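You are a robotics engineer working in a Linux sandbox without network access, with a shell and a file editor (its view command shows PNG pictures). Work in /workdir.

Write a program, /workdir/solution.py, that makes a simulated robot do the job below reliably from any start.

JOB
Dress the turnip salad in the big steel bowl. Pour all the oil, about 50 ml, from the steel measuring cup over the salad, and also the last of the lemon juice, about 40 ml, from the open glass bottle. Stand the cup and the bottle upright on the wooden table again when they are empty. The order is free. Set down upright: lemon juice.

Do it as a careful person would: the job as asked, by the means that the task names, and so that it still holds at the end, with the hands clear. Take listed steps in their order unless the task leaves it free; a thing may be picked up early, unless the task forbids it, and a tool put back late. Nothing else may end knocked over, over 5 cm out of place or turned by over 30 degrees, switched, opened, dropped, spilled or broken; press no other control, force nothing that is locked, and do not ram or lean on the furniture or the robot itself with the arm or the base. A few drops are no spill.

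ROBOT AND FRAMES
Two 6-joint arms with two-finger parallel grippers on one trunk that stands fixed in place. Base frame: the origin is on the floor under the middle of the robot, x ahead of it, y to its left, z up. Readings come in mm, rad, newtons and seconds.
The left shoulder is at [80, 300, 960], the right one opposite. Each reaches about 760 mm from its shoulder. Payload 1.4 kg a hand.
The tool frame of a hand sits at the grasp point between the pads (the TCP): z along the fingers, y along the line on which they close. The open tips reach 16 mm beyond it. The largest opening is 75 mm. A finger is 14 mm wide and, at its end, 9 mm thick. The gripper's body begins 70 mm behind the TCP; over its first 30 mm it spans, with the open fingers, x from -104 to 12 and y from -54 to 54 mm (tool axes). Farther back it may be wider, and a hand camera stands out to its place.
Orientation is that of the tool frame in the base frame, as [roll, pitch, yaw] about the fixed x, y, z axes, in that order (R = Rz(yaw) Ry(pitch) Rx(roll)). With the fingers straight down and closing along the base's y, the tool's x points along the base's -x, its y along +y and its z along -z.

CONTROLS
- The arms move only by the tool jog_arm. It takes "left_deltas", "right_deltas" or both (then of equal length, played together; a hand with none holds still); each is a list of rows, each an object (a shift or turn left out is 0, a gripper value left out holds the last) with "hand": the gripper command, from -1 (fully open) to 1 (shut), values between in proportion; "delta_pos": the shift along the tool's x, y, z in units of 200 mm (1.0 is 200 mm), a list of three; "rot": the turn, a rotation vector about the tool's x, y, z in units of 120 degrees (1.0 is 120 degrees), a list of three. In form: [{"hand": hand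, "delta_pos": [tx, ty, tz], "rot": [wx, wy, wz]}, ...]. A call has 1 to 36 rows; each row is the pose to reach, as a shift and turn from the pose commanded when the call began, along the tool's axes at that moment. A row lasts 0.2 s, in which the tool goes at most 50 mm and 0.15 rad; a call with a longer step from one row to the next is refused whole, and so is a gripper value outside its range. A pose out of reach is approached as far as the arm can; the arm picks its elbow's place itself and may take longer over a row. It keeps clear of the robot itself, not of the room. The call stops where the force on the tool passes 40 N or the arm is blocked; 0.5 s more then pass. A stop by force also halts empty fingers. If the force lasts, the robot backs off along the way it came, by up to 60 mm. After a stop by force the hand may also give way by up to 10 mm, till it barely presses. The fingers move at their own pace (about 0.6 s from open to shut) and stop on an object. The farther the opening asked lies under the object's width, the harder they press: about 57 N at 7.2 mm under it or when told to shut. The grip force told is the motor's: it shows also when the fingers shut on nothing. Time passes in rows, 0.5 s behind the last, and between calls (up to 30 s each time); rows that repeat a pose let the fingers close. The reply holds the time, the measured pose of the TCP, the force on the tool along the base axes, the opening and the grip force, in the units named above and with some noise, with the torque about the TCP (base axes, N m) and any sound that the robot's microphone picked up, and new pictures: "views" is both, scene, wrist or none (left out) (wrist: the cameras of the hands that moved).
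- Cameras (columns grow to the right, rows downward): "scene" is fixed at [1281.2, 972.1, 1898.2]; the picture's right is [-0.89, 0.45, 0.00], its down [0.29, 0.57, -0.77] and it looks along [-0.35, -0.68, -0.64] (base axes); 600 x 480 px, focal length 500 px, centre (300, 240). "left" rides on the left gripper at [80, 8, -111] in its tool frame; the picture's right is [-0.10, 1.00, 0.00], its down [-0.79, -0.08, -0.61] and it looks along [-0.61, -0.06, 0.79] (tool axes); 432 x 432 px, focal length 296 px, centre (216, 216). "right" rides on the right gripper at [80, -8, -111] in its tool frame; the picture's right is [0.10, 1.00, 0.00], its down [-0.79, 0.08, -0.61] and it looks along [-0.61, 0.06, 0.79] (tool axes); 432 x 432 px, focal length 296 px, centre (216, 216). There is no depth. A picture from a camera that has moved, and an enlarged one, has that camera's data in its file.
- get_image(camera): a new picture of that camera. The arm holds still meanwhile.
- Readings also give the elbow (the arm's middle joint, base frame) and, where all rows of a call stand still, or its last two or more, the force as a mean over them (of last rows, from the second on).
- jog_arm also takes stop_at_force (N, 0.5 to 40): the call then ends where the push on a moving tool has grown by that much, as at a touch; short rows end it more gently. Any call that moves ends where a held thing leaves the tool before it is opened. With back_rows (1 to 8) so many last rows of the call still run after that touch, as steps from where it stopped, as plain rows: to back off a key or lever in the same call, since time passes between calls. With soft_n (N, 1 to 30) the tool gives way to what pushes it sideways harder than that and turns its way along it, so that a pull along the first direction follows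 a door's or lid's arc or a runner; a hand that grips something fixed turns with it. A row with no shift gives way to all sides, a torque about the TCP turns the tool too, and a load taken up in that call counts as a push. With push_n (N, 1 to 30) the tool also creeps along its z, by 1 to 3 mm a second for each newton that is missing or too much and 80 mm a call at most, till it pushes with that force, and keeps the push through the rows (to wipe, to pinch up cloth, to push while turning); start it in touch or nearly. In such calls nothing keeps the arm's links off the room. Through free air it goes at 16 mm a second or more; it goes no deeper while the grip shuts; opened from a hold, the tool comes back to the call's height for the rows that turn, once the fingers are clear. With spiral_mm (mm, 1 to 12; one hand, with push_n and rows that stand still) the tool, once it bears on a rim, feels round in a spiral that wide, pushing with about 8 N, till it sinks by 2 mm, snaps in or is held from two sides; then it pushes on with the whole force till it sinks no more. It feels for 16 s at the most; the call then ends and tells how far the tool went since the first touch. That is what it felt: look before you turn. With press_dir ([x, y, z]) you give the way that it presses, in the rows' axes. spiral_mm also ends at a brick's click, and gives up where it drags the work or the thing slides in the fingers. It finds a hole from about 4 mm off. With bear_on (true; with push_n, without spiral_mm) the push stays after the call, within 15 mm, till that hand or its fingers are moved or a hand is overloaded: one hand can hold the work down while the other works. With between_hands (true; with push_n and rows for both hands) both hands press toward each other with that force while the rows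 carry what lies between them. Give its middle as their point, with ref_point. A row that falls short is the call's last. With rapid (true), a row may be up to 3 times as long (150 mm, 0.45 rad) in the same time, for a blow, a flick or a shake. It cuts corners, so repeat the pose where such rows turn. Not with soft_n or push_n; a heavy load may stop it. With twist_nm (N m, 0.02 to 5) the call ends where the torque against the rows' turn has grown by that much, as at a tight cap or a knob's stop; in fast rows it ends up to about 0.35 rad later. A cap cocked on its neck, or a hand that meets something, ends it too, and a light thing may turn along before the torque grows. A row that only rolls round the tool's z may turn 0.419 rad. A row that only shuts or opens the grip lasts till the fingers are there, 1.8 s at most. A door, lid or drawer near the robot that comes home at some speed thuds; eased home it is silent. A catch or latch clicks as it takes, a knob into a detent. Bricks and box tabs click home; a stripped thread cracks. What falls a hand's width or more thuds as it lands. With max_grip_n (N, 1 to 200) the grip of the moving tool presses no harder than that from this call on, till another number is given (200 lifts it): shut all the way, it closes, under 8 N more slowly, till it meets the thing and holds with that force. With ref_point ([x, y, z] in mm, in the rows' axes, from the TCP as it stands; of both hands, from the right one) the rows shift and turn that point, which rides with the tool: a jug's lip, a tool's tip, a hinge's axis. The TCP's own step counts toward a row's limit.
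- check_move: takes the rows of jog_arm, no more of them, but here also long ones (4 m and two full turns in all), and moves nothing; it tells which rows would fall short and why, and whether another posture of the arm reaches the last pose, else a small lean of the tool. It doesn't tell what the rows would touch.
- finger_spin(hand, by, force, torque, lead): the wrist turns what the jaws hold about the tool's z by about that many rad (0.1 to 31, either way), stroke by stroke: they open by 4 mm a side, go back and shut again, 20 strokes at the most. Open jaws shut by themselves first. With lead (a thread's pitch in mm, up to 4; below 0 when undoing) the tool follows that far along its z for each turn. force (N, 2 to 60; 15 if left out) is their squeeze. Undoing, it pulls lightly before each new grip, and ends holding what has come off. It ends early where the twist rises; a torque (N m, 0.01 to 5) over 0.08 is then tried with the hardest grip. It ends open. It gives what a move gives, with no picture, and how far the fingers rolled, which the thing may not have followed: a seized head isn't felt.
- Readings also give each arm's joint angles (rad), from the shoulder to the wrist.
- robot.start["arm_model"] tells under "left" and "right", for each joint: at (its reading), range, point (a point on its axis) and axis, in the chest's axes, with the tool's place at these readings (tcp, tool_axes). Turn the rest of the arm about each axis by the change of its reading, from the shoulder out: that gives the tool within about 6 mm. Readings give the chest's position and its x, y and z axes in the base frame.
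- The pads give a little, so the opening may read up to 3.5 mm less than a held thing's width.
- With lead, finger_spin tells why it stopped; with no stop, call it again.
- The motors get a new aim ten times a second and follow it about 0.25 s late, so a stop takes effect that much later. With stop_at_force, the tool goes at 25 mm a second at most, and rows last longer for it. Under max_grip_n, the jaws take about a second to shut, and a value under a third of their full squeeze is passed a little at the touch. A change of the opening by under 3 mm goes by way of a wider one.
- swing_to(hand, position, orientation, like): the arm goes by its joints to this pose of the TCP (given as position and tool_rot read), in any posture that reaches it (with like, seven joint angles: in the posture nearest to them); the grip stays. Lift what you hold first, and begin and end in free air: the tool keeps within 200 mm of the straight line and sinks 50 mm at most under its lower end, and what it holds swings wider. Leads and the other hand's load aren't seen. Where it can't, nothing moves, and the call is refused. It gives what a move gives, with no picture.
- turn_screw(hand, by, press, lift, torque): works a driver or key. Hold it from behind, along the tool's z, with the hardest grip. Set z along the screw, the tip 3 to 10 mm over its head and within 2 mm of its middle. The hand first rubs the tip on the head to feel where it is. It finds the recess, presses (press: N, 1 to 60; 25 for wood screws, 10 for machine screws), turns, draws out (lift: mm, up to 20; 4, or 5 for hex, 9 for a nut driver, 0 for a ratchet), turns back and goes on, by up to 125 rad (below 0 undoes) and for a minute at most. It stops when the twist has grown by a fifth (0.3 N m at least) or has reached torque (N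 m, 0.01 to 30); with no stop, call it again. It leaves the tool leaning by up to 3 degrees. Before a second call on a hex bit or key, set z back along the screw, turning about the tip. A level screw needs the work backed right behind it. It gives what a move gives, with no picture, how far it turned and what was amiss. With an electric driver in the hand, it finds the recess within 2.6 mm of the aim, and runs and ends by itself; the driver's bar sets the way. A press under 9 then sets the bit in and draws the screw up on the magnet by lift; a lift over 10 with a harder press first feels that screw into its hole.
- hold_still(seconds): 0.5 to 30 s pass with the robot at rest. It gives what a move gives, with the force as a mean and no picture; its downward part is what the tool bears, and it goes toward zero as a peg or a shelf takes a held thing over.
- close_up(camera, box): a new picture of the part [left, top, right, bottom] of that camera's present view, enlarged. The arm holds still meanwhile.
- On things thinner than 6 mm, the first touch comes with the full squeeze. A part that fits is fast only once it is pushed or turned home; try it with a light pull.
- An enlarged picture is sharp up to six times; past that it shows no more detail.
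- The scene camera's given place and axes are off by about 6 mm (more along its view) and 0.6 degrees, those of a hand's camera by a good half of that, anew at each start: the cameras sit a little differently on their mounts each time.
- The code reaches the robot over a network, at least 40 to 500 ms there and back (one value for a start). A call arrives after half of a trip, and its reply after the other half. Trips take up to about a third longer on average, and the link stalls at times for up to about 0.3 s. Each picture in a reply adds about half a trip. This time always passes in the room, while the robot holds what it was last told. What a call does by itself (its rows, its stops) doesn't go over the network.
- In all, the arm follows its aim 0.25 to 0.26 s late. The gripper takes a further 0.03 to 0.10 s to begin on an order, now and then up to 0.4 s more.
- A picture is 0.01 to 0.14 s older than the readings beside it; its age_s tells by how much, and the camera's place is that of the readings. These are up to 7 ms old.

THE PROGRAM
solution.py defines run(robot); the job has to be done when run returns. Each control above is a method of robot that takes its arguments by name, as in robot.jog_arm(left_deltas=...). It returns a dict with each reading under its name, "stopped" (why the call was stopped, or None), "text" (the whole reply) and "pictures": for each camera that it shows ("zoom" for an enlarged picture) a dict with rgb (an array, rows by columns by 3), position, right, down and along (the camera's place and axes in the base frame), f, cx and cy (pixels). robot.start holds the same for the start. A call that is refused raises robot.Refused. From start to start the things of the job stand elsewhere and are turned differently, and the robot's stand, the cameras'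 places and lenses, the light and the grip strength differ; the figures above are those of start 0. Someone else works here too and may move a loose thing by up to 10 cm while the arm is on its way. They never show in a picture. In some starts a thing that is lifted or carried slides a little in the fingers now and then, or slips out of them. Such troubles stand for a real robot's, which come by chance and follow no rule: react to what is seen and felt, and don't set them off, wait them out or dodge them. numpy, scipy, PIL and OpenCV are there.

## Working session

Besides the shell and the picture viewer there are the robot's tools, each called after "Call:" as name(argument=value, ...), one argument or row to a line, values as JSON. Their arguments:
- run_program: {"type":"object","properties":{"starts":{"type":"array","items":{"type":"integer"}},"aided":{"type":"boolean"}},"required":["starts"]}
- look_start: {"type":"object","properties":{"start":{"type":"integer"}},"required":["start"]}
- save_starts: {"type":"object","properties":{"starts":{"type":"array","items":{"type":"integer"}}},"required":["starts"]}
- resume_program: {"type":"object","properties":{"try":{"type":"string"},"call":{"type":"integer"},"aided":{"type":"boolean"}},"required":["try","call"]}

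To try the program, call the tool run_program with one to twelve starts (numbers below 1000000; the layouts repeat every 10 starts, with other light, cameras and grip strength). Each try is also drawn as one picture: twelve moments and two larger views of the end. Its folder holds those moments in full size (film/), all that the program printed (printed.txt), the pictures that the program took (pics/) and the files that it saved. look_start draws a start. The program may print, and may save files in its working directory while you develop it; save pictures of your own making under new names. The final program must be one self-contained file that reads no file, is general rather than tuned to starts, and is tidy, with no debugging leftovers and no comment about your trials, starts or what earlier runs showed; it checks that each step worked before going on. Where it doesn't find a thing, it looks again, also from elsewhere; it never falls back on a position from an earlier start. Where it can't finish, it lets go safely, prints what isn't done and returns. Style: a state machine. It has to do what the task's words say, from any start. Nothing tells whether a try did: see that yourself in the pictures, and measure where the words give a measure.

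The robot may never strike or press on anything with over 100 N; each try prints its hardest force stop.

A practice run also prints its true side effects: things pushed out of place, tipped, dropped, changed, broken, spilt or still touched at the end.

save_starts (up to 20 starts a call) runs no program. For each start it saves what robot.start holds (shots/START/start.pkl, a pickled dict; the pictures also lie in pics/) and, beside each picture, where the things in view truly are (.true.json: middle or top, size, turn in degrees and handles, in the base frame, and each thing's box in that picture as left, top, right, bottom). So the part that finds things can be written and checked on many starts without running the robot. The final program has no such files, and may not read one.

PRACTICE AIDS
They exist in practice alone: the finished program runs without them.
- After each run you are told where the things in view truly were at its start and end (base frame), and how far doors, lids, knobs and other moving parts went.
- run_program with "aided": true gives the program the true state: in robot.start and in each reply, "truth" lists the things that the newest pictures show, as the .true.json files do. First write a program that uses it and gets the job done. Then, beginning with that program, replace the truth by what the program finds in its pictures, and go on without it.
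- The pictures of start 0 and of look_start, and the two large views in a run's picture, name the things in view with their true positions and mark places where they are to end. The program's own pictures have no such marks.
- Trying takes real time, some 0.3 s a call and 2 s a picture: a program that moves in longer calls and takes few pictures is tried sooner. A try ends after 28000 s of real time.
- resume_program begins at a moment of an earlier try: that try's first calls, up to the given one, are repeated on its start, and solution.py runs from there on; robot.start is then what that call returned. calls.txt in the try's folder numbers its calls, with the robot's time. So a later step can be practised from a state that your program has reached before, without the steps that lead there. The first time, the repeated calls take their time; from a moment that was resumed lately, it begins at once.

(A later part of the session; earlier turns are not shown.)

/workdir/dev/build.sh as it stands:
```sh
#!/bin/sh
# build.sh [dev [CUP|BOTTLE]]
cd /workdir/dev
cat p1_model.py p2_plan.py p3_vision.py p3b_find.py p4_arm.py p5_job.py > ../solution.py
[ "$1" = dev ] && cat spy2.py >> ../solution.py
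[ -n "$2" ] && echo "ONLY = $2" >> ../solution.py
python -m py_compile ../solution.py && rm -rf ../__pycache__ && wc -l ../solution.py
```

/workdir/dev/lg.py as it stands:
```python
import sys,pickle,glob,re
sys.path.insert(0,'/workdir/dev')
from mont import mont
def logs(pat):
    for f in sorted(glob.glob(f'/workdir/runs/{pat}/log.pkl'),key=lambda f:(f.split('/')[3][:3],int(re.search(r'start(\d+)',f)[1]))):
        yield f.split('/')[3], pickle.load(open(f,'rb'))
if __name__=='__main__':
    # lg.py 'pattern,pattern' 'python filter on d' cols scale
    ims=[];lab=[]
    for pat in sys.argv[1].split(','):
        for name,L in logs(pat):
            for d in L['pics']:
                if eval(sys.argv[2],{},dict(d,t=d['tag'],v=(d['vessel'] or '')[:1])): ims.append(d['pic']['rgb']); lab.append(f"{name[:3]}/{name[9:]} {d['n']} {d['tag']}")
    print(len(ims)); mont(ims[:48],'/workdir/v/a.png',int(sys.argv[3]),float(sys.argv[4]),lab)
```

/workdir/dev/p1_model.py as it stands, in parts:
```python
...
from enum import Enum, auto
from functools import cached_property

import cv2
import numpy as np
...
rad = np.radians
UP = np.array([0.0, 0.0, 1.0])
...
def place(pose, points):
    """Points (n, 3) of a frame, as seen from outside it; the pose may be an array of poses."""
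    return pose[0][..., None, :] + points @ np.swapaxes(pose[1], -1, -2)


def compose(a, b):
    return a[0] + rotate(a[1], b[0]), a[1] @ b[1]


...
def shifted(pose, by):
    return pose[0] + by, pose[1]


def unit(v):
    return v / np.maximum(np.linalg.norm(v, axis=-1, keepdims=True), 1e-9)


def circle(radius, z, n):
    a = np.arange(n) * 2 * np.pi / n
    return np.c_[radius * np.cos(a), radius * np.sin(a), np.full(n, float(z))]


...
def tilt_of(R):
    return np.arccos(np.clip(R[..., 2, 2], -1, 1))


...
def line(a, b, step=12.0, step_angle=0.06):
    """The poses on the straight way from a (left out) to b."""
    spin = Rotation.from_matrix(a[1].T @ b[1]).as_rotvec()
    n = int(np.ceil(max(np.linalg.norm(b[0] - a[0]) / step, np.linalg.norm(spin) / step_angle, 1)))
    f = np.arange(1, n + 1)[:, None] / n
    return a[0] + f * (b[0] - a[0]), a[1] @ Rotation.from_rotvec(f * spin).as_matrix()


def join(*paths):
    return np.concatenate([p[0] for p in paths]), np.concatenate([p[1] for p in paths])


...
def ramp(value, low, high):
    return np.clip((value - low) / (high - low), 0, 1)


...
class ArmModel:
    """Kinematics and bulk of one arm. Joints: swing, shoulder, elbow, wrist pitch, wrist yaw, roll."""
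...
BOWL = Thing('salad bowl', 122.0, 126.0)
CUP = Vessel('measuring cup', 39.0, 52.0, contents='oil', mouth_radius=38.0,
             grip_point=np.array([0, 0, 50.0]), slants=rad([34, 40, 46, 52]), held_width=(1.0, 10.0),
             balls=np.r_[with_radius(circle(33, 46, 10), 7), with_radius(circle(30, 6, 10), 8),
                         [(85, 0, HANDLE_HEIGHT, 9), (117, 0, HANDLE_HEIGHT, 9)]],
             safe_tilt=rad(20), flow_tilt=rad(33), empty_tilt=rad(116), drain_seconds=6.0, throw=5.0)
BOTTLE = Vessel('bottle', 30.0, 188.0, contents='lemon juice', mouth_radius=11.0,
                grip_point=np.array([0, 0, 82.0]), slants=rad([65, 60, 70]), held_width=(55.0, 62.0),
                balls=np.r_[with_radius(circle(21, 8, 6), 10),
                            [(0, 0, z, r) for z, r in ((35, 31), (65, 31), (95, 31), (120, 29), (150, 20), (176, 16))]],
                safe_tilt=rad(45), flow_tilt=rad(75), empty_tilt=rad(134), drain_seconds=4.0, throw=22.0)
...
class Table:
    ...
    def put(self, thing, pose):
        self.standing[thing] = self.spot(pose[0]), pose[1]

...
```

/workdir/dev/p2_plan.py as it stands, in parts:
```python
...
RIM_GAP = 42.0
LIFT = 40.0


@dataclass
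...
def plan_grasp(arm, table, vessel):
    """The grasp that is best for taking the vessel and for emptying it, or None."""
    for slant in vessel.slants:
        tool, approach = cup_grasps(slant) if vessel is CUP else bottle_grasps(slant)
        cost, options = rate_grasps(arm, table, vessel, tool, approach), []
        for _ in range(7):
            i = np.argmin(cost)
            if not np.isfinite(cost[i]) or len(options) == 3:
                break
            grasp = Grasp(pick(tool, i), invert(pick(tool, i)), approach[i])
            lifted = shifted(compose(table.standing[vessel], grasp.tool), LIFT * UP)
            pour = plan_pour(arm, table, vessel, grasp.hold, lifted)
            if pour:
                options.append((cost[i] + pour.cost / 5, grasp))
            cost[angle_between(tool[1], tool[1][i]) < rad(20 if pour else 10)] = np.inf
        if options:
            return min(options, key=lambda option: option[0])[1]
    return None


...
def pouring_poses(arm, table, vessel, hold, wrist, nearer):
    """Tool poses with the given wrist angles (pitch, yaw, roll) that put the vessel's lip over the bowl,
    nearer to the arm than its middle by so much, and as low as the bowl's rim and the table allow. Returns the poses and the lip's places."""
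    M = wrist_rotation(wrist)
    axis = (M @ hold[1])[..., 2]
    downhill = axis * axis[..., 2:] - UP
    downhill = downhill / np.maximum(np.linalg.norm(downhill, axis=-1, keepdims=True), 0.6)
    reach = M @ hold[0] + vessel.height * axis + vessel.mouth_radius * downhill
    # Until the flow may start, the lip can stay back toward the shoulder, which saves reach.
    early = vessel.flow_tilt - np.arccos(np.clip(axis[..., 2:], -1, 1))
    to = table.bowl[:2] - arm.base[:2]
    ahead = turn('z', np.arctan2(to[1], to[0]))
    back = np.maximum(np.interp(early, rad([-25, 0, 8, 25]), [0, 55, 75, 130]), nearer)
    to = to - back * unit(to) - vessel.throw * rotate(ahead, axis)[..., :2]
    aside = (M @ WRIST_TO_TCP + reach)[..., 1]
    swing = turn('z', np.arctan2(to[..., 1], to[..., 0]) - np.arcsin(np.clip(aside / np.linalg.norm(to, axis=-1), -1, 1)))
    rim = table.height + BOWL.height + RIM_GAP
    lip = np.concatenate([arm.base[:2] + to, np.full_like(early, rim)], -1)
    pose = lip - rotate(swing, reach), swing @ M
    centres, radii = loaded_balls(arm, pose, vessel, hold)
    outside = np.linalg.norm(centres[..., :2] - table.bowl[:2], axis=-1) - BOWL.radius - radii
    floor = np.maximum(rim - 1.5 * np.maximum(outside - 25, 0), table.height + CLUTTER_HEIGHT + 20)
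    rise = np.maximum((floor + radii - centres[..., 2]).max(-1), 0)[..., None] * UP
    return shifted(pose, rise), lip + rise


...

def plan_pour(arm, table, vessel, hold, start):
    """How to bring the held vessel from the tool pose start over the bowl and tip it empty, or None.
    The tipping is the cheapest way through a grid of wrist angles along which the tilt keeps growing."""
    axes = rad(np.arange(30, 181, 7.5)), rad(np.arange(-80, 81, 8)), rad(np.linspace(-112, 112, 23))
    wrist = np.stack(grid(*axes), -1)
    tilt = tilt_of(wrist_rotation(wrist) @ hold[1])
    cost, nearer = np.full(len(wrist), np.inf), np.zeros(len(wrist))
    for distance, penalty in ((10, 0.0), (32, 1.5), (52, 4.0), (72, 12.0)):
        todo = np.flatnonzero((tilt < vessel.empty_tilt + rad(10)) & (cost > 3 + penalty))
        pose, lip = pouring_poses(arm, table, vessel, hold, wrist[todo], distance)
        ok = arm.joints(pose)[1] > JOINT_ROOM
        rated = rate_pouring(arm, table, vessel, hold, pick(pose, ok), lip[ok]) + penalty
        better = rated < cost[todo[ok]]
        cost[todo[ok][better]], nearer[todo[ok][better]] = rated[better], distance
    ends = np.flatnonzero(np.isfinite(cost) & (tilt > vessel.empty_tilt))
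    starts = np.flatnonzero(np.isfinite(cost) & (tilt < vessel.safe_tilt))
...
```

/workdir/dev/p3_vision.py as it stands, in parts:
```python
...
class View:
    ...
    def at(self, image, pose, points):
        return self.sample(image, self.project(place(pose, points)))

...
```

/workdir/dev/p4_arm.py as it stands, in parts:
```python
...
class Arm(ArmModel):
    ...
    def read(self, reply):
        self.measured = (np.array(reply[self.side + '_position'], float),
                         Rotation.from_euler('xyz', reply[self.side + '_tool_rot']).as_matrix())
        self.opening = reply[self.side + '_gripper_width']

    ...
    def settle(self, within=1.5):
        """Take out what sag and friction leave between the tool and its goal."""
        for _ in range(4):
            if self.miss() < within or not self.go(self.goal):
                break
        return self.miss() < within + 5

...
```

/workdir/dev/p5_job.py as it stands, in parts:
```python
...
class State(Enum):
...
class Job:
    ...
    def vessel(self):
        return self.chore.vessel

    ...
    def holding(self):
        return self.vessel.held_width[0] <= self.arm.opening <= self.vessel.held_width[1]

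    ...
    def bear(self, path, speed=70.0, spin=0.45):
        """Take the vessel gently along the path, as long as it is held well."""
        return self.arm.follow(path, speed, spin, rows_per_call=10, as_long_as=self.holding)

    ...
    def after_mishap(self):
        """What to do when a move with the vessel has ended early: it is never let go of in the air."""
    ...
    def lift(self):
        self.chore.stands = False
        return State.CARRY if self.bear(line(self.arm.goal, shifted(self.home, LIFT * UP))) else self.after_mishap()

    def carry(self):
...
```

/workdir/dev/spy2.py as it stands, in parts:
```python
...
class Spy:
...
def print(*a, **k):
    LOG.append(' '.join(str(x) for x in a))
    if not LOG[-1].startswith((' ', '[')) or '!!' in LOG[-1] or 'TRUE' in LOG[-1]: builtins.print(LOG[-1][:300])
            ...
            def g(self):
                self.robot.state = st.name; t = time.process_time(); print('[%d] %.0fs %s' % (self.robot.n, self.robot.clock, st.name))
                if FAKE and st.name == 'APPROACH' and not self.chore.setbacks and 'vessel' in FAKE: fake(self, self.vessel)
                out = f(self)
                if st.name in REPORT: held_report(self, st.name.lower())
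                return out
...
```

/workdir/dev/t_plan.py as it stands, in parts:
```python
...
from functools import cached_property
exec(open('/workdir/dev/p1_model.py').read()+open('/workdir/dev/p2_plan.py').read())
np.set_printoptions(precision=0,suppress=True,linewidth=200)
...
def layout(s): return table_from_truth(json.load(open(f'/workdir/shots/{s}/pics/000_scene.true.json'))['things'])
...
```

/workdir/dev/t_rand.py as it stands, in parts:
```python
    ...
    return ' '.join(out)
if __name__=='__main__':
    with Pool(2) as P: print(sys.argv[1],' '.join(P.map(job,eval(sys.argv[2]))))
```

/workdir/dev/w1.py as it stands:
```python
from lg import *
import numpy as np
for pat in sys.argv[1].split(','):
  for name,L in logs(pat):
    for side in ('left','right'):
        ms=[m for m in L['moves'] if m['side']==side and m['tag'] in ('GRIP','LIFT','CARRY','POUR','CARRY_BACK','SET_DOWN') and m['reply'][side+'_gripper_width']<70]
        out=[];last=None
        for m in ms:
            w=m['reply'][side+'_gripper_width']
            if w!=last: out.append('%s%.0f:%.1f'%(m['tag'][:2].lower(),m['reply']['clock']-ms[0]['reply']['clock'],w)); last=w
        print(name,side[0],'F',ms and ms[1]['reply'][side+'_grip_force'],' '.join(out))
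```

Call:
run_program(
  starts=[30,31,32,33,24,25,36,27,38,29],
  aided=true,
)

```text
start 30: the program ran to its end; ended at 356 s after 232 calls; force stops 0; side effects: none; picture: runs/013_start30/film.png
truly, at the start (base frame, mm): measuring cup middle [642.0, 225.0, 916.0], turned -31.0 degrees; steel salad bowl middle [582.0, -75.0, 953.0], turned 85.0 degrees; prep table top [946.0, 58.0, 890.0], turned 90.0 degrees; lemon juice bottle middle [578.0, -412.0, 984.0], turned -101.0 degrees; small glass prep bowl middle [753.0, 370.0, 913.0], turned 90.0 degrees; lemon juice bottle cap middle [770.0, -330.0, 901.0], turned 90.0 degrees; small glass prep bowl middle [764.0, 473.0, 913.0], turned 130.0 degrees; measuring tablespoon middle [832.0, 163.0, 900.0], turned 38.0 degrees
truly, at the end (base frame, mm): measuring cup middle [656.0, 222.0, 916.0], turned -40.0 degrees; steel salad bowl middle [582.0, -75.0, 953.0], turned 85.0 degrees; prep table top [946.0, 58.0, 890.0], turned 90.0 degrees; lemon juice bottle middle [584.0, -413.0, 984.0], turned -101.0 degrees
truly, parts that move: processor spindle turns from 0 (shut) to 360 (open) degrees: 0 at the start, 0 to 0 on the way, 0 at the end
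measuring cup: no way was found to pour it
end 232 356.0

start 31: the program ran to its end; ended at 310 s after 196 calls; force stops 0; side effects: none; picture: runs/013_start31/film.png
truly, at the start (base frame, mm): measuring cup middle [551.0, 387.0, 916.0], turned 64.0 degrees; steel salad bowl middle [537.0, -13.0, 953.0], turned -1.0 degrees; prep table top [896.0, 108.0, 890.0], turned 90.0 degrees; lemon juice bottle middle [568.0, -239.0, 984.0], turned -12.0 degrees; small glass prep bowl middle [714.0, 523.0, 913.0], turned 130.0 degrees; small glass prep bowl middle [703.0, 420.0, 913.0], turned 90.0 degrees; lemon juice bottle cap middle [720.0, -280.0, 901.0], turned 90.0 degrees
truly, at the end (base frame, mm): measuring cup middle [557.0, 378.0, 916.0], turned 52.0 degrees; steel salad bowl middle [537.0, -13.0, 953.0], turned -1.0 degrees; prep table top [896.0, 108.0, 890.0], turned 90.0 degrees; lemon juice bottle middle [578.0, -240.0, 984.0], turned -12.0 degrees
truly, parts that move: processor spindle turns from 0 (shut) to 360 (open) degrees: 0 at the start, 0 to 0 on the way, 0 at the end
      TRUE MOVE measuring cup [ 1.  0. -4.] tilt 0
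      TRUE MOVE lemon juice bottle [ 5.  1. -1.] tilt 0
end 196 309.9

start 32: the program ran to its end; ended at 269 s after 190 calls; force stops 0; side effects: none; picture: runs/013_start32/film.png
truly, at the start (base frame, mm): measuring cup middle [485.0, 256.0, 916.0], turned -91.0 degrees; steel salad bowl middle [618.0, -22.0, 953.0], turned 90.0 degrees; prep table top [896.0, 58.0, 890.0], turned 90.0 degrees; lemon juice bottle middle [525.0, -233.0, 984.0], turned -73.0 degrees; small glass prep bowl middle [703.0, 370.0, 913.0], turned 90.0 degrees; lemon juice bottle cap middle [720.0, -330.0, 901.0], turned 90.0 degrees; small glass prep bowl middle [714.0, 473.0, 913.0], turned 130.0 degrees
truly, at the end (base frame, mm): measuring cup middle [490.0, 252.0, 916.0], turned -91.0 degrees; steel salad bowl middle [618.0, -22.0, 953.0], turned 90.0 degrees; prep table top [896.0, 58.0, 890.0], turned 90.0 degrees; lemon juice bottle middle [533.0, -231.0, 984.0], turned -73.0 degrees
truly, parts that move: processor spindle turns from 0 (shut) to 360 (open) degrees: 0 at the start, 0 to 0 on the way, 0 at the end
      TRUE MOVE lemon juice bottle [ 4. -1. -1.] tilt 0
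end 190 268.8

start 33: the program ran to its end; ended at 293 s after 181 calls; force stops 0; side effects: none; picture: runs/013_start33/film.png
truly, at the start (base frame, mm): measuring cup middle [472.0, 189.0, 916.0], turned -86.0 degrees; steel salad bowl middle [544.0, -85.0, 953.0], turned -173.0 degrees; prep table top [896.0, 8.0, 890.0], turned 90.0 degrees; lemon juice bottle middle [509.0, -436.0, 984.0], turned 138.0 degrees; small glass prep bowl middle [703.0, 320.0, 913.0], turned 90.0 degrees; lemon juice bottle cap middle [720.0, -380.0, 901.0], turned 90.0 degrees; small glass prep bowl middle [714.0, 423.0, 913.0], turned 130.0 degrees
truly, at the end (base frame, mm): measuring cup middle [487.0, 187.0, 916.0], turned -88.0 degrees; steel salad bowl middle [544.0, -85.0, 953.0], turned -173.0 degrees; prep table top [896.0, 8.0, 890.0], turned 90.0 degrees; lemon juice bottle middle [515.0, -436.0, 984.0], turned 145.0 degrees
      TRUE MOVE lemon juice bottle [ 4. -1. -1.] tilt 0
end 181 293.2

start 24: the program ran to its end; ended at 282 s after 188 calls; force stops 0; side effects: none; picture: runs/013_start24/film.png
truly, at the start (base frame, mm): measuring cup middle [519.0, 277.0, 916.0], turned -108.0 degrees; steel salad bowl middle [514.0, -113.0, 953.0], turned -87.0 degrees; prep table top [846.0, 58.0, 890.0], turned 90.0 degrees; lemon juice bottle middle [554.0, -295.0, 984.0], turned -109.0 degrees; small glass prep bowl middle [653.0, 370.0, 913.0], turned 90.0 degrees; lemon juice bottle cap middle [670.0, -330.0, 901.0], turned 90.0 degrees; small glass prep bowl middle [664.0, 473.0, 913.0], turned 130.0 degrees; measuring tablespoon middle [732.0, 163.0, 900.0], turned 38.0 degrees; small glass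 prep bowl middle [749.0, 261.0, 913.0], turned 170.0 degrees
truly, at the end (base frame, mm): measuring cup middle [533.0, 283.0, 916.0], turned -111.0 degrees; steel salad bowl middle [514.0, -113.0, 953.0], turned -87.0 degrees; prep table top [846.0, 58.0, 890.0], turned 90.0 degrees; lemon juice bottle middle [558.0, -293.0, 984.0], turned -109.0 degrees; small glass prep bowl middle [653.0, 370.0, 913.0], turned 90.0 degrees
truly, parts that move: processor spindle turns from 0 (shut) to 360 (open) degrees: 0 at the start, 0 to 0 on the way, 0 at the end
      TRUE MOVE measuring cup [-3.  7.  0.] tilt 0
end 188 281.4

start 25: the program ran to its end; ended at 371 s after 243 calls; force stops 0; side effects: none; picture: runs/013_start25/film.png
truly, at the start (base frame, mm): measuring cup middle [515.0, 258.0, 916.0], turned -76.0 degrees; steel salad bowl middle [500.0, -65.0, 953.0], turned -2.0 degrees; prep table top [846.0, 58.0, 890.0], turned 90.0 degrees; lemon juice bottle middle [547.0, -256.0, 984.0], turned -50.0 degrees; small glass prep bowl middle [653.0, 370.0, 913.0], turned 90.0 degrees; lemon juice bottle cap middle [670.0, -330.0, 901.0], turned 90.0 degrees; small glass prep bowl middle [664.0, 473.0, 913.0], turned 130.0 degrees; measuring tablespoon middle [732.0, 163.0, 900.0], turned 38.0 degrees; small glass prep bowl middle [749.0, 261.0, 913.0], turned 170.0 degrees
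truly, at the end (base frame, mm): measuring cup middle [530.0, 255.0, 916.0], turned -78.0 degrees; steel salad bowl middle [500.0, -65.0, 953.0], turned -2.0 degrees; prep table top [846.0, 58.0, 890.0], turned 90.0 degrees; lemon juice bottle middle [545.0, -262.0, 984.0], turned -49.0 degrees; small glass prep bowl middle [653.0, 370.0, 913.0], turned 90.0 degrees
truly, parts that move: processor spindle turns from 0 (shut) to 360 (open) degrees: 0 at the start, 0 to 0 on the way, 0 at the end
      TRUE MOVE measuring cup [  5.  -1. -11.] tilt 0
bottle: it has slid in the fingers
end 243 370.9

start 36: the program ran to its end; ended at 265 s after 193 calls; force stops 0; side effects: none; picture: runs/013_start36/film.png
truly, at the start (base frame, mm): measuring cup middle [536.0, 310.0, 916.0], turned -46.0 degrees; steel salad bowl middle [570.0, -33.0, 953.0], turned 90.0 degrees; prep table top [896.0, 108.0, 890.0], turned 90.0 degrees; lemon juice bottle middle [471.0, -268.0, 984.0], turned 121.0 degrees; small glass prep bowl middle [703.0, 420.0, 913.0], turned 90.0 degrees; lemon juice bottle cap middle [720.0, -280.0, 901.0], turned 90.0 degrees
truly, at the end (base frame, mm): measuring cup middle [542.0, 305.0, 916.0], turned -47.0 degrees; steel salad bowl middle [570.0, -33.0, 953.0], turned 91.0 degrees; prep table top [896.0, 108.0, 890.0], turned 90.0 degrees; lemon juice bottle middle [482.0, -268.0, 984.0], turned 110.0 degrees
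truly, parts that move: processor spindle turns from 0 (shut) to 360 (open) degrees: 0 at the start, 0 to 0 on the way, 0 at the end
      TRUE MOVE measuring cup [ 0. -1. -4.] tilt 0
end 193 265.0

start 27: the program ran to its end; ended at 275 s after 188 calls; force stops 0; side effects: none; picture: runs/013_start27/film.png
truly, at the start (base frame, mm): measuring cup middle [553.0, 208.0, 916.0], turned 56.0 degrees; steel salad bowl middle [568.0, -22.0, 953.0], turned 90.0 degrees; prep table top [846.0, 58.0, 890.0], turned 90.0 degrees; lemon juice bottle middle [498.0, -192.0, 984.0], turned -175.0 degrees; small glass prep bowl middle [653.0, 370.0, 913.0], turned 90.0 degrees; lemon juice bottle cap middle [670.0, -330.0, 901.0], turned 90.0 degrees; small glass prep bowl middle [664.0, 473.0, 913.0], turned 130.0 degrees; measuring tablespoon middle [732.0, 163.0, 900.0], turned 38.0 degrees; small glass prep bowl middle [749.0, 261.0, 913.0], turned 170.0 degrees
truly, at the end (base frame, mm): measuring cup middle [559.0, 210.0, 916.0], turned 58.0 degrees; steel salad bowl middle [568.0, -22.0, 953.0], turned 90.0 degrees; prep table top [846.0, 58.0, 890.0], turned 90.0 degrees; lemon juice bottle middle [503.0, -188.0, 984.0], turned -173.0 degrees; small glass prep bowl middle [653.0, 370.0, 913.0], turned 90.0 degrees
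end 188 275.1

start 38: the program ran to its end; ended at 256 s after 175 calls; force stops 0; side effects: none; picture: runs/013_start38/film.png
truly, at the start (base frame, mm): measuring cup middle [456.0, 289.0, 916.0], turned -85.0 degrees; steel salad bowl middle [544.0, -27.0, 953.0], turned -105.0 degrees; prep table top [896.0, 58.0, 890.0], turned 90.0 degrees; lemon juice bottle middle [540.0, -269.0, 984.0], turned -104.0 degrees; small glass prep bowl middle [703.0, 370.0, 913.0], turned 90.0 degrees; lemon juice bottle cap middle [720.0, -330.0, 901.0], turned 90.0 degrees; small glass prep bowl middle [714.0, 473.0, 913.0], turned 130.0 degrees
truly, at the end (base frame, mm): measuring cup middle [458.0, 287.0, 916.0], turned -88.0 degrees; steel salad bowl middle [544.0, -27.0, 953.0], turned -104.0 degrees; prep table top [896.0, 58.0, 890.0], turned 90.0 degrees; lemon juice bottle middle [554.0, -268.0, 984.0], turned -99.0 degrees
      TRUE MOVE measuring cup [-1. -1. -5.] tilt 0
      TRUE MOVE lemon juice bottle [ 9.  1. -2.] tilt 0
end 175 255.5

start 29: the program ran to its end; ended at 419 s after 229 calls; force stops 0; side effects: none; picture: runs/013_start29/film.png
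truly, at the start (base frame, mm): measuring cup middle [540.0, 248.0, 916.0], turned -38.0 degrees; steel salad bowl middle [532.0, -11.0, 953.0], turned -84.0 degrees; prep table top [896.0, 58.0, 890.0], turned 90.0 degrees; lemon juice bottle middle [531.0, -205.0, 984.0], turned -38.0 degrees; small glass prep bowl middle [703.0, 370.0, 913.0], turned 90.0 degrees; lemon juice bottle cap middle [720.0, -330.0, 901.0], turned 90.0 degrees; small glass prep bowl middle [714.0, 473.0, 913.0], turned 130.0 degrees
truly, at the end (base frame, mm): measuring cup middle [547.0, 252.0, 916.0], turned -31.0 degrees; steel salad bowl middle [532.0, -11.0, 953.0], turned -84.0 degrees; prep table top [896.0, 58.0, 890.0], turned 90.0 degrees; lemon juice bottle middle [529.0, -209.0, 984.0], turned -36.0 degrees
      TRUE MOVE measuring cup [ -1.  -2. -11.] tilt 0
   !! 149 stopped in row 10 (right hand): the held thing left the tool; the commanded pose is now the measured one ['stopped in row 10 (right hand): the held thing left the tool; the commanded pose is now the measured one']
bottle: it slipped out of the fingers
end 229 418.7
```

```bash
cd /workdir/dev; python w1.py '013_*' | cut -c1-200; for s in 25 29; do echo == $s; grep -B4 -A16 "^bottle:" ../runs/013_start$s/log.txt | sed 's/sag \[[^]]*\]//; s/  */ /g' | cut -c1-170; done; grep -B12 -A3 "^measuring cup:" ../runs/013_start30/log.txt | sed 's/  */ /g' | cut -c1-150
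```

```text
013_start24 l F 59.6 gr0:7.0 li2:3.5 ca10:3.1 po31:2.7 po35:2.1 po40:2.0 ca62:1.8
013_start24 r F 59.0 gr0:59.1 po33:58.8
013_start25 l F 51.2 gr0:5.7 ca8:5.1 ca13:5.0 po35:4.1 po38:4.0 po52:3.9 ca62:3.4 ca68:3.5 se70:3.4
013_start25 r F 51.2 gr0:57.5 ca8:23.7 gr80:57.5
013_start27 l F 59.0 gr0:5.6 li2:5.4 po24:5.3 po31:5.4 po37:5.2
013_start27 r F 59.2 gr0:58.0 po31:58.1 se71:57.8
013_start29 l F 53.3 gr0:4.5 po40:4.4 po66:4.2 ca71:3.9
013_start29 r F 54.3 gr0:59.4 ca11:0.0 gr67:58.6 ca89:58.5
013_start30 l F 57.2 gr0:4.7 se21:4.6 gr58:5.3 ca66:5.2 po88:5.4 po94:5.3 po96:4.9
013_start30 r F 56.4 gr0:59.2
013_start31 l F 53.9 gr0:5.6 ca9:5.5 po34:5.4 po38:5.3
013_start31 r F 53.7 gr0:57.5
013_start32 l F 59.1 gr0:5.9 po27:5.8 po32:5.7 po38:5.6
013_start32 r F 58.2 gr0:58.8 po29:59.2 se66:58.8
013_start33 l F 57.1 gr0:5.6 li3:5.3 ca9:3.5 ca11:3.3 po34:2.9 po36:2.8 po57:2.7
013_start33 r F 56.9 gr0:59.2 po32:58.6 ca62:58.1
013_start36 l F 54.3 gr0:6.8 ca7:6.7 ca13:6.5 po31:6.1 po34:6.0 po39:5.2 po51:5.1
013_start36 r F 55.3 gr0:58.9 ca10:58.2 ca16:57.2 po30:57.7 ca55:57.6
013_start38 l F 59.2 gr0:6.0 ca7:5.9 ca19:4.6 po28:4.7 po31:4.6 ca56:4.3
013_start38 r F 58.9 gr0:58.3 ca9:57.6 po33:57.5
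== 25
[131] 202s LIFT
 [134] lift miss [ -4.6 0.4 -22.4] w 57.5 tilt goal 5 read 8 true 4 true-read [-4.7 -2.8 -8.1] lip-bowl [ 59.9 -206.9 60.6] gap 43
[134] 204s CARRY
 [136] find salad bowl scene [511. -72.8 890.9] score 0.87 lean 0.7 err [11. -7.8 0.9] yaw 0
bottle: it has slid in the fingers
 [139] carry miss [-3.3 0.7 5.5] w 23.7 tilt goal 5 read 5 true 0 true-read [ -7.2 -7.1 -88.5] lip-bowl [ 48.1 -214.5 119.6] gap 44
[139] 210s SET_DOWN
 down: goal 145.4 measured 152.0 [-3.4 0.6]
 down: goal 140.4 measured 144.8 [-2.7 0.1]
 down: goal 135.4 measured 137.7 [-1.7 0.3]
 down: goal 130.4 measured 131.3 [-1.5 0.3]
 down: goal 125.4 measured 124.9 [-0.9 0.8]
 down: goal 120.4 measured 120.3 [-1.1 0.1]
 down: goal 115.4 measured 115.2 [-0.5 0.3]
 down: goal 110.4 measured 110.7 [-0.1 0.1]
 down: goal 105.4 measured 104.9 [-0.3 0.6]
 down: goal 100.4 measured 99.2 [0.2 0.5]
 down: goal 95.4 measured 96.9 [ 0.1 -0.2]
 down: goal 90.4 measured 96.7 [-0.6 0.4]
 down: goal 85.4 measured 96.4 [-0.4 0.8]
 down: goal 80.4 measured 96.4 [-0.6 0.8]
== 29
 [146] lift miss [ -7.1 -0.7 -31.4] w 59.4 tilt goal 3 read 2 true 6 true-read [-2.5 -4.1 -3.7] lip-bowl [ 8.7 -197.2 68.5] gap 44
[146] 259s CARRY
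 [148] find salad bowl scene [533.8 -3. 892.5] score 0.86 lean 0.6 err [1.8 8. 2.5] yaw 0
 !! 149 stopped in row 10 (right hand): the held thing left the tool; the commanded pose is now the measured one ['stopped in row 10 (right hand): the held thing left the
bottle: it slipped out of the fingers
 [151] carry miss [0. 0. 0.] w 0.0 tilt goal 7 read 7 true 0 true-read [ -5.8 -4.4 -151.6] lip-bowl [ -26.3 -197.7 60. ] gap 44
[151] 267s LET_GO
[153] 275s SIGHT
 [157] find salad bowl right [535.3 -1.5 890.2] score 0.83 lean 1.3 err [3.3 9.5 0.2] yaw 0
 [159] find salad bowl scene [533.7 -2.9 892.6] score 0.84 lean 0.7 err [1.7 8.1 2.6] yaw 0
 [163] find bottle right [ 529.4 -207.8 886.7] score 0.79 lean 1.8 liquid 0.029 err [ 1.4 0.2 -3.3] yaw 0
[163] 286s APPROACH
[164] 296s ALIGN
 [166] track 0.55 off [4.2 0.9 3.4] lean [-0.7 -1.2] miss 1.4
 [169] track 0.62 off [-0.3 1.2 -0.7] lean [ 0.7 -2.5] miss 2.0
 [171] track 0.58 off [1. 0.4 1. ] lean [ 0.4 -2.3] miss 1.3
 [174] track 0.52 off [ 0.4 -0.6 0.8] lean [ 0.5 -2. ] miss 1.7
[174] 311s GRIP
 [181] grip miss [-0.4 0.5 0. ] w 58.6 tilt goal 2 read 2 true 0 true-read [-2.9 -3.6 -1.9] lip-bowl [ -16.2 -202.9 61.6] gap 45
[181] 322s LIFT
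 [184] lift miss [ -7.1 -0.2 -18.4] w 58.6 tilt goal 2 read 1 true 3 true-read [-10.9 -6.9 -22.5] lip-bowl [ -4.6 -206.5 62.7] gap 50
 [30] find salad bowl scene [ 582.3 -119.9 873. ] score 0.81 lean 0.8 err [ 0.3 -44.9 -17. ] yaw 0
 [34] find measuring cup left [610.9 248.2 896.4] score 0.91 lean 2.5 liquid 0.038 err [6.2 0.8 6.4] yaw 1
[34] 46s APPROACH
[35] 53s ALIGN
 [37] track 0.84 off [ 0.5 -0.4 17.1] lean [ 1.8 -3.3] miss 1.0
 [40] track 0.85 off [-0.9 -2.6 2. ] lean [ 2. -3.] miss 0.7
[40] 58s GRIP
 [48] grip miss [ 1.7 -0.1 2.8] sag [ 0.2 -0.4 4.4] w 4.7 tilt goal 4 read 4 true 1 true-read [ -3.6 -0.8 -14.3] lip-bowl [ -9. 300.3 -77.3] gap 164
[48] 69s LIFT
 [51] lift miss [-4.6 1.4 -9. ] sag [-4.6 1. -4.7] w 4.7 tilt goal 4 read 3 true 2 true-read [ -3.9 -1.5 -14.7] lip-bowl [ -1.7 286.6 -49. ] gap 156
[51] 72s CARRY
 [53] find salad bowl scene [588.3 -88.8 893.9] score 0.71 lean 0.9 err [ 6.3 -13.8 3.9] yaw 0
measuring cup: no way was found to pour it
 [55] carry miss [-4.6 1.4 -9. ] sag [-4.6 1. -4.7] w 4.7 tilt goal 4 read 3 true 2 true-read [ -3.9 -1.5 -14.7] lip-bowl [ -1.7 286.6 -49. ] gap 156
[55] 72s CARRY_BACK
 [57] find salad bowl scene [588.9 -86.1 896. ] score 0.69 lean 0.9 err [ 6.9 -11.1 6. ] yaw 0
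```

```bash
cd /workdir/dev; python - <<'EOF'
def rep(a,b):
    global s
    assert s.count(a)==1,(a,s.count(a))
    s=s.replace(a,b)
s=open('p2_plan.py').read()
rep("LIFT = 40.0\n","LIFT = 40.0\nOFF_CENTRE = ((10, 0.0), (32, 1.5), (52, 4.0), (72, 12.0))     # pouring so much short of the bowl's middle, and its cost\n")
rep("""    back = np.maximum(np.interp(early, rad([-25, 0, 8, 25]), [0, 55, 75, 130]), nearer)
""","""    back = np.maximum(np.interp(early, rad([-25, 0, 8, 25]), [0, 55, 75, 120]), nearer) + nearer * ramp(early, 0, rad(18))
""")
rep("def plan_pour(arm, table, vessel, hold, start):","def plan_pour(arm, table, vessel, hold, start, off_centre=OFF_CENTRE):")
rep("in ((10, 0.0), (32, 1.5), (52, 4.0), (72, 12.0)):","in off_centre:")
rep('''for emptying it, or None."""
    for slant in vessel.slants:
''','''for emptying it, if possible with reach to spare; or None."""
    for off_centre, slant in product((OFF_CENTRE[:2], OFF_CENTRE), vessel.slants):
''')
rep("grasp.hold, lifted)","grasp.hold, lifted, off_centre)")
open('p2_plan.py','w').write(s)
s=open('p1_model.py').read()
rep("from functools import cached_property\n","from functools import cached_property\nfrom itertools import product\n")
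open('p1_model.py','w').write(s)
s=open('p5_job.py').read()
rep('''        return State.CARRY if self.bear(line(self.arm.goal, shifted(self.home, LIFT * UP))) else self.after_mishap()
''','''        lifted = self.bear(line(self.arm.goal, shifted(self.home, LIFT * UP))) and self.arm.settle(within=10.0)
        return State.CARRY if lifted and self.holding() else self.after_mishap()
''')
open('p5_job.py','w').write(s)
EOF
cat > t_spare.py <<'EOF'
from t_plan import *
from multiprocessing import Pool
def job(a):
    s,v=a; v=(CUP,BOTTLE)[v]; arm=ArmModel('left' if v is CUP else 'right'); t=layout(s); g=plan_grasp(arm,t,v); at=compose(t.standing[v],g.tool); b=t.bowl; out=[]
    for d in (0,20,40,60,80):
        t.put(BOWL,(b+d*unit((b-arm.base)*[1,1,0]),np.eye(3))); p=plan_pour(arm,t,v,g.hold,shifted(at,LIFT*UP))
        if p is None: out.append('--'); continue
        o=compose(p.tip,g.hold); tl=np.degrees(tilt_of(o[1])); c=place(o,circle(v.mouth_radius,v.height,24)); lip=c[np.arange(len(c)),c[...,2].argmin(-1)]; off=np.linalg.norm((lip-t.bowl)[:,:2],axis=1)
        out.append('%2.0f/%2.0f'%(off[tl>np.degrees(v.flow_tilt)].max(),off[tl>np.degrees(v.flow_tilt)+15].max()))
    return '%d %s slant %.0f: %s'%(s,v.name[:3],np.degrees(np.pi-tilt_of(at[1])),'  '.join(out))
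if __name__=='__main__':
    with Pool(2) as P: print('\n'.join(P.map(job,[(s,v) for v in (0,1) for s in range(10)])))
EOF
OMP_NUM_THREADS=1 python t_spare.py;  OMP_NUM_THREADS=1 python t_rand.py w '[7,12,20,22]'
```

```text
0 mea slant 34: 53/17  55/16  71/51  --  --
1 mea slant 34: 52/16  52/14  52/18  51/13  52/18
2 mea slant 34: 55/19  54/21  73/50  --  --
3 mea slant 34: 54/17  52/16  53/16  73/58  --
4 mea slant 34: 52/18  52/16  52/18  72/58  --
5 mea slant 34: 52/16  51/17  52/18  52/16  56/18
6 mea slant 34: 54/15  53/17  55/19  72/54  --
7 mea slant 34: 51/15  52/18  52/18  50/22  68/48
8 mea slant 34: 52/15  54/14  51/14  52/16  54/21
9 mea slant 34: 55/17  53/17  52/13  53/17  51/14
0 bot slant 65: 68/45  65/41  65/60  64/64  82/82
1 bot slant 65: 67/45  65/33  65/42  60/59  62/62
2 bot slant 70: 65/43  65/62  67/65  85/85  --
3 bot slant 65: 68/38  68/44  68/44  62/41  63/60
4 bot slant 65: 68/36  60/34  70/40  71/44  62/34
5 bot slant 65: 67/40  67/40  67/37  67/45  65/33
6 bot slant 65: 65/33  65/40  66/60  62/62  82/82
7 bot slant 65: 65/33  66/40  60/59  62/62  82/82
8 bot slant 65: 71/45  65/33  65/40  66/60  62/62
9 bot slant 65: 68/44  66/36  66/40  59/59  61/61
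w l34 r70 l34 <12 bot: FAIL at [ 525. -233.] yaw 0 bowl [669.  52.]> l52 r65 l34 r70
```

```bash
cd /workdir/dev; sed -i "s/^HELD_PICS = .*/HELD_PICS = ()/; s/^REPORT = .*/REPORT = ('GRIP', 'CARRY', 'SET_DOWN')/" spy2.py; ./build.sh dev; echo "FAKE = 'vessel bowl'" >> ../solution.py
```

```text
1523 ../solution.py
```

Call:
run_program(
  starts=[40,41,42,43,44,45,46,47],
  aided=true,
)

```text
start 40: the program ran to its end; ended at 362 s after 250 calls; force stops 0; side effects: none; picture: runs/014_start40/film.png
truly, at the start (base frame, mm): measuring cup middle [642.0, 225.0, 916.0], turned -31.0 degrees; steel salad bowl middle [582.0, -75.0, 953.0], turned 85.0 degrees; prep table top [946.0, 58.0, 890.0], turned 90.0 degrees; lemon juice bottle middle [578.0, -412.0, 984.0], turned -101.0 degrees; small glass prep bowl middle [753.0, 370.0, 913.0], turned 90.0 degrees; lemon juice bottle cap middle [770.0, -330.0, 901.0], turned 90.0 degrees; small glass prep bowl middle [764.0, 473.0, 913.0], turned 130.0 degrees; measuring tablespoon middle [832.0, 163.0, 900.0], turned 38.0 degrees
truly, at the end (base frame, mm): measuring cup middle [668.0, 228.0, 916.0], turned -19.0 degrees; steel salad bowl middle [582.0, -75.0, 953.0], turned 85.0 degrees; prep table top [946.0, 58.0, 890.0], turned 90.0 degrees; lemon juice bottle middle [582.0, -417.0, 984.0], turned -102.0 degrees
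truly, parts that move: processor spindle turns from 0 (shut) to 360 (open) degrees: 0 at the start, 0 to 0 on the way, 0 at the end
FAKE move of measuring cup [ 1.2 86.4  0. ]
measuring cup: it is not where it was seen
FAKE move of salad bowl [-2.4 71.6  0. ]
measuring cup: no way was found to pour it
FAKE move of bottle [  6.6 -35.1   0. ]
FAKE move of salad bowl [ 35.6 -78.7   0. ]
bottle: the bowl has moved
end 250 361.7

start 41: the program ran to its end; ended at 287 s after 203 calls; force stops 0; side effects: none; picture: runs/014_start41/film.png
truly, at the start (base frame, mm): measuring cup middle [551.0, 387.0, 916.0], turned 64.0 degrees; steel salad bowl middle [537.0, -13.0, 953.0], turned -1.0 degrees; prep table top [896.0, 108.0, 890.0], turned 90.0 degrees; lemon juice bottle middle [568.0, -239.0, 984.0], turned -12.0 degrees; small glass prep bowl middle [714.0, 523.0, 913.0], turned 130.0 degrees; small glass prep bowl middle [703.0, 420.0, 913.0], turned 90.0 degrees; lemon juice bottle cap middle [720.0, -280.0, 901.0], turned 90.0 degrees
truly, at the end (base frame, mm): measuring cup middle [558.0, 382.0, 916.0], turned 60.0 degrees; steel salad bowl middle [537.0, -13.0, 953.0], turned -1.0 degrees; prep table top [896.0, 108.0, 890.0], turned 90.0 degrees; lemon juice bottle middle [572.0, -235.0, 984.0], turned -11.0 degrees
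truly, parts that move: processor spindle turns from 0 (shut) to 360 (open) degrees: 0 at the start, 0 to 0 on the way, 0 at the end
FAKE move of measuring cup [-33.2 -29.6   0. ]
FAKE move of salad bowl [-14.6 -70.2   0. ]
measuring cup: the bowl has moved
FAKE move of bottle [29.8 55.1  0. ]
bottle: it is not where it was seen
FAKE move of salad bowl [-15.4 -71.8   0. ]
bottle: the bowl has moved
end 203 287.1

start 42: the program ran to its end; ended at 333 s after 197 calls; force stops 0; side effects: none; picture: runs/014_start42/film.png
truly, at the start (base frame, mm): measuring cup middle [485.0, 256.0, 916.0], turned -91.0 degrees; steel salad bowl middle [618.0, -22.0, 953.0], turned 90.0 degrees; prep table top [896.0, 58.0, 890.0], turned 90.0 degrees; lemon juice bottle middle [525.0, -233.0, 984.0], turned -73.0 degrees; small glass prep bowl middle [703.0, 370.0, 913.0], turned 90.0 degrees; lemon juice bottle cap middle [720.0, -330.0, 901.0], turned 90.0 degrees; small glass prep bowl middle [714.0, 473.0, 913.0], turned 130.0 degrees
truly, at the end (base frame, mm): measuring cup middle [498.0, 254.0, 916.0], turned -91.0 degrees; steel salad bowl middle [618.0, -22.0, 953.0], turned 90.0 degrees; prep table top [896.0, 58.0, 890.0], turned 90.0 degrees; lemon juice bottle middle [530.0, -225.0, 984.0], turned -63.0 degrees
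FAKE move of measuring cup [30.9 29.3  0. ]
FAKE move of salad bowl [ 47.2 -21.8   0. ]
measuring cup: the bowl has moved
      TRUE MOVE measuring cup [  3.  -2. -12.] tilt 0
FAKE move of bottle [51.8 48.8  0. ]
bottle: it is not where it was seen
   !! 114 None ['right hand out of reach, approached as far as the arm can: row 12 (row 12: joint 4 at its end (1 is at the shoulder); short by 12.0 mm and 0.052 rad)']
FAKE move of salad bowl [14.1 41.8  0. ]
bottle: the bowl has moved
end 197 332.8

start 43: the program ran to its end; ended at 419 s after 228 calls; force stops 0; side effects: none; picture: runs/014_start43/film.png
truly, at the start (base frame, mm): measuring cup middle [472.0, 189.0, 916.0], turned -86.0 degrees; steel salad bowl middle [544.0, -85.0, 953.0], turned -173.0 degrees; prep table top [896.0, 8.0, 890.0], turned 90.0 degrees; lemon juice bottle middle [509.0, -436.0, 984.0], turned 138.0 degrees; small glass prep bowl middle [703.0, 320.0, 913.0], turned 90.0 degrees; lemon juice bottle cap middle [720.0, -380.0, 901.0], turned 90.0 degrees; small glass prep bowl middle [714.0, 423.0, 913.0], turned 130.0 degrees
truly, at the end (base frame, mm): measuring cup middle [484.0, 185.0, 916.0], turned -97.0 degrees; steel salad bowl middle [544.0, -85.0, 953.0], turned -173.0 degrees; prep table top [896.0, 8.0, 890.0], turned 90.0 degrees; lemon juice bottle middle [517.0, -442.0, 984.0], turned 142.0 degrees
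FAKE move of measuring cup [-24.7 -43.9   0. ]
measuring cup: it is not where it was seen
FAKE move of salad bowl [-45.6  16.6   0. ]
measuring cup: the bowl has moved
      TRUE MOVE measuring cup [  0.   3. -11.] tilt 0
FAKE move of bottle [ 41.5 -70.2   0. ]
bottle: it is not where it was seen
   !! 134 None ['right hand out of reach, approached as far as the arm can: row 12 (row 12: joint 4 at its end (1 is at the shoulder); short by 32.0 mm and 0.122 rad)']
FAKE move of salad bowl [-59.5 -15.3   0. ]
bottle: the bowl has moved
end 228 418.9

start 44: the program ran to its end; ended at 388 s after 229 calls; force stops 0; side effects: none; picture: runs/014_start44/film.png
truly, at the start (base frame, mm): measuring cup middle [519.0, 277.0, 916.0], turned -108.0 degrees; steel salad bowl middle [514.0, -113.0, 953.0], turned -87.0 degrees; prep table top [846.0, 58.0, 890.0], turned 90.0 degrees; lemon juice bottle middle [554.0, -295.0, 984.0], turned -109.0 degrees; small glass prep bowl middle [653.0, 370.0, 913.0], turned 90.0 degrees; lemon juice bottle cap middle [670.0, -330.0, 901.0], turned 90.0 degrees; small glass prep bowl middle [664.0, 473.0, 913.0], turned 130.0 degrees; measuring tablespoon middle [732.0, 163.0, 900.0], turned 38.0 degrees; small glass prep bowl middle [749.0, 261.0, 913.0], turned 170.0 degrees
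truly, at the end (base frame, mm): measuring cup middle [531.0, 271.0, 916.0], turned -109.0 degrees; steel salad bowl middle [514.0, -113.0, 953.0], turned -87.0 degrees; prep table top [846.0, 58.0, 890.0], turned 90.0 degrees; lemon juice bottle middle [559.0, -294.0, 984.0], turned -112.0 degrees; small glass prep bowl middle [653.0, 370.0, 913.0], turned 90.0 degrees
truly, parts that move: processor spindle turns from 0 (shut) to 360 (open) degrees: 0 at the start, 0 to 0 on the way, 0 at the end
FAKE move of measuring cup [ 2.  97.2  0. ]
measuring cup: it is not where it was seen
FAKE move of salad bowl [-42.2 -43.6   0. ]
measuring cup: the bowl has moved
FAKE move of bottle [-73.8  50.1   0. ]
bottle: it is not where it was seen
FAKE move of salad bowl [-12.5 -94.8   0. ]
bottle: the bowl has moved
      TRUE MOVE lemon juice bottle [ 4.  1. -1.] tilt 0
end 229 387.5

start 45: the program ran to its end; ended at 352 s after 233 calls; force stops 0; side effects: none; picture: runs/014_start45/film.png
truly, at the start (base frame, mm): measuring cup middle [515.0, 258.0, 916.0], turned -76.0 degrees; steel salad bowl middle [500.0, -65.0, 953.0], turned -2.0 degrees; prep table top [846.0, 58.0, 890.0], turned 90.0 degrees; lemon juice bottle middle [547.0, -256.0, 984.0], turned -50.0 degrees; small glass prep bowl middle [653.0, 370.0, 913.0], turned 90.0 degrees; lemon juice bottle cap middle [670.0, -330.0, 901.0], turned 90.0 degrees; small glass prep bowl middle [664.0, 473.0, 913.0], turned 130.0 degrees; measuring tablespoon middle [732.0, 163.0, 900.0], turned 38.0 degrees; small glass prep bowl middle [749.0, 261.0, 913.0], turned 170.0 degrees
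truly, at the end (base frame, mm): measuring cup middle [524.0, 257.0, 916.0], turned -70.0 degrees; steel salad bowl middle [500.0, -65.0, 953.0], turned -2.0 degrees; prep table top [846.0, 58.0, 890.0], turned 90.0 degrees; lemon juice bottle middle [552.0, -253.0, 984.0], turned -50.0 degrees; small glass prep bowl middle [653.0, 370.0, 913.0], turned 90.0 degrees
truly, parts that move: processor spindle turns from 0 (shut) to 360 (open) degrees: 0 at the start, 0 to 0 on the way, 0 at the end
FAKE move of measuring cup [ 38.9 -67.9   0. ]
measuring cup: it is not where it was seen
FAKE move of salad bowl [-32.7  -2.    0. ]
measuring cup: the bowl has moved
FAKE move of bottle [-75.   39.8   0. ]
bottle: it is not where it was seen
FAKE move of salad bowl [ 45.1 -70.4   0. ]
bottle: the bowl has moved
end 233 352.3

start 46: the program ran to its end; ended at 378 s after 233 calls; force stops 0; side effects: none; picture: runs/014_start46/film.png
truly, at the start (base frame, mm): measuring cup middle [536.0, 310.0, 916.0], turned -46.0 degrees; steel salad bowl middle [570.0, -33.0, 953.0], turned 90.0 degrees; prep table top [896.0, 108.0, 890.0], turned 90.0 degrees; lemon juice bottle middle [471.0, -268.0, 984.0], turned 121.0 degrees; small glass prep bowl middle [703.0, 420.0, 913.0], turned 90.0 degrees; lemon juice bottle cap middle [720.0, -280.0, 901.0], turned 90.0 degrees
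truly, at the end (base frame, mm): measuring cup middle [540.0, 306.0, 916.0], turned -48.0 degrees; steel salad bowl middle [570.0, -33.0, 953.0], turned 91.0 degrees; prep table top [896.0, 108.0, 890.0], turned 90.0 degrees; lemon juice bottle middle [482.0, -265.0, 984.0], turned 113.0 degrees
truly, parts that move: processor spindle turns from 0 (shut) to 360 (open) degrees: 0 at the start, 0 to 0 on the way, 0 at the end
FAKE move of measuring cup [-49.9   6.4   0. ]
measuring cup: it is not where it was seen
FAKE move of salad bowl [-20.5 -21.1   0. ]
measuring cup: the bowl has moved
      TRUE MOVE measuring cup [ 1. -1. -6.] tilt 0
FAKE move of bottle [ 5.1 83.3  0. ]
bottle: it is not where it was seen
   !! 140 None ['right hand out of reach, approached as far as the arm can: row 11 (row 11: joint 4 at its end (1 is at the shoulder); short by 23.0 mm and 0.087 rad)']
FAKE move of salad bowl [-48.5 -80.4   0. ]
bottle: the bowl has moved
end 233 377.4

start 47: the program ran to its end; ended at 303 s after 215 calls; force stops 0; side effects: none; picture: runs/014_start47/film.png
truly, at the start (base frame, mm): measuring cup middle [553.0, 208.0, 916.0], turned 56.0 degrees; steel salad bowl middle [568.0, -22.0, 953.0], turned 90.0 degrees; prep table top [846.0, 58.0, 890.0], turned 90.0 degrees; lemon juice bottle middle [498.0, -192.0, 984.0], turned -175.0 degrees; small glass prep bowl middle [653.0, 370.0, 913.0], turned 90.0 degrees; lemon juice bottle cap middle [670.0, -330.0, 901.0], turned 90.0 degrees; small glass prep bowl middle [664.0, 473.0, 913.0], turned 130.0 degrees; measuring tablespoon middle [732.0, 163.0, 900.0], turned 38.0 degrees; small glass prep bowl middle [749.0, 261.0, 913.0], turned 170.0 degrees
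truly, at the end (base frame, mm): measuring cup middle [564.0, 206.0, 916.0], turned 56.0 degrees; steel salad bowl middle [568.0, -22.0, 953.0], turned 90.0 degrees; prep table top [846.0, 58.0, 890.0], turned 90.0 degrees; lemon juice bottle middle [502.0, -189.0, 984.0], turned -170.0 degrees; small glass prep bowl middle [653.0, 370.0, 913.0], turned 90.0 degrees
FAKE move of measuring cup [-60.2 -79.7   0. ]
measuring cup: it is not where it was seen
FAKE move of salad bowl [-34.6  24.    0. ]
measuring cup: the bowl has moved
FAKE move of bottle [-41.6  77.6   0. ]
bottle: it is not where it was seen
FAKE move of salad bowl [-40.7  13.    0. ]
bottle: the bowl has moved
end 215 302.9
```

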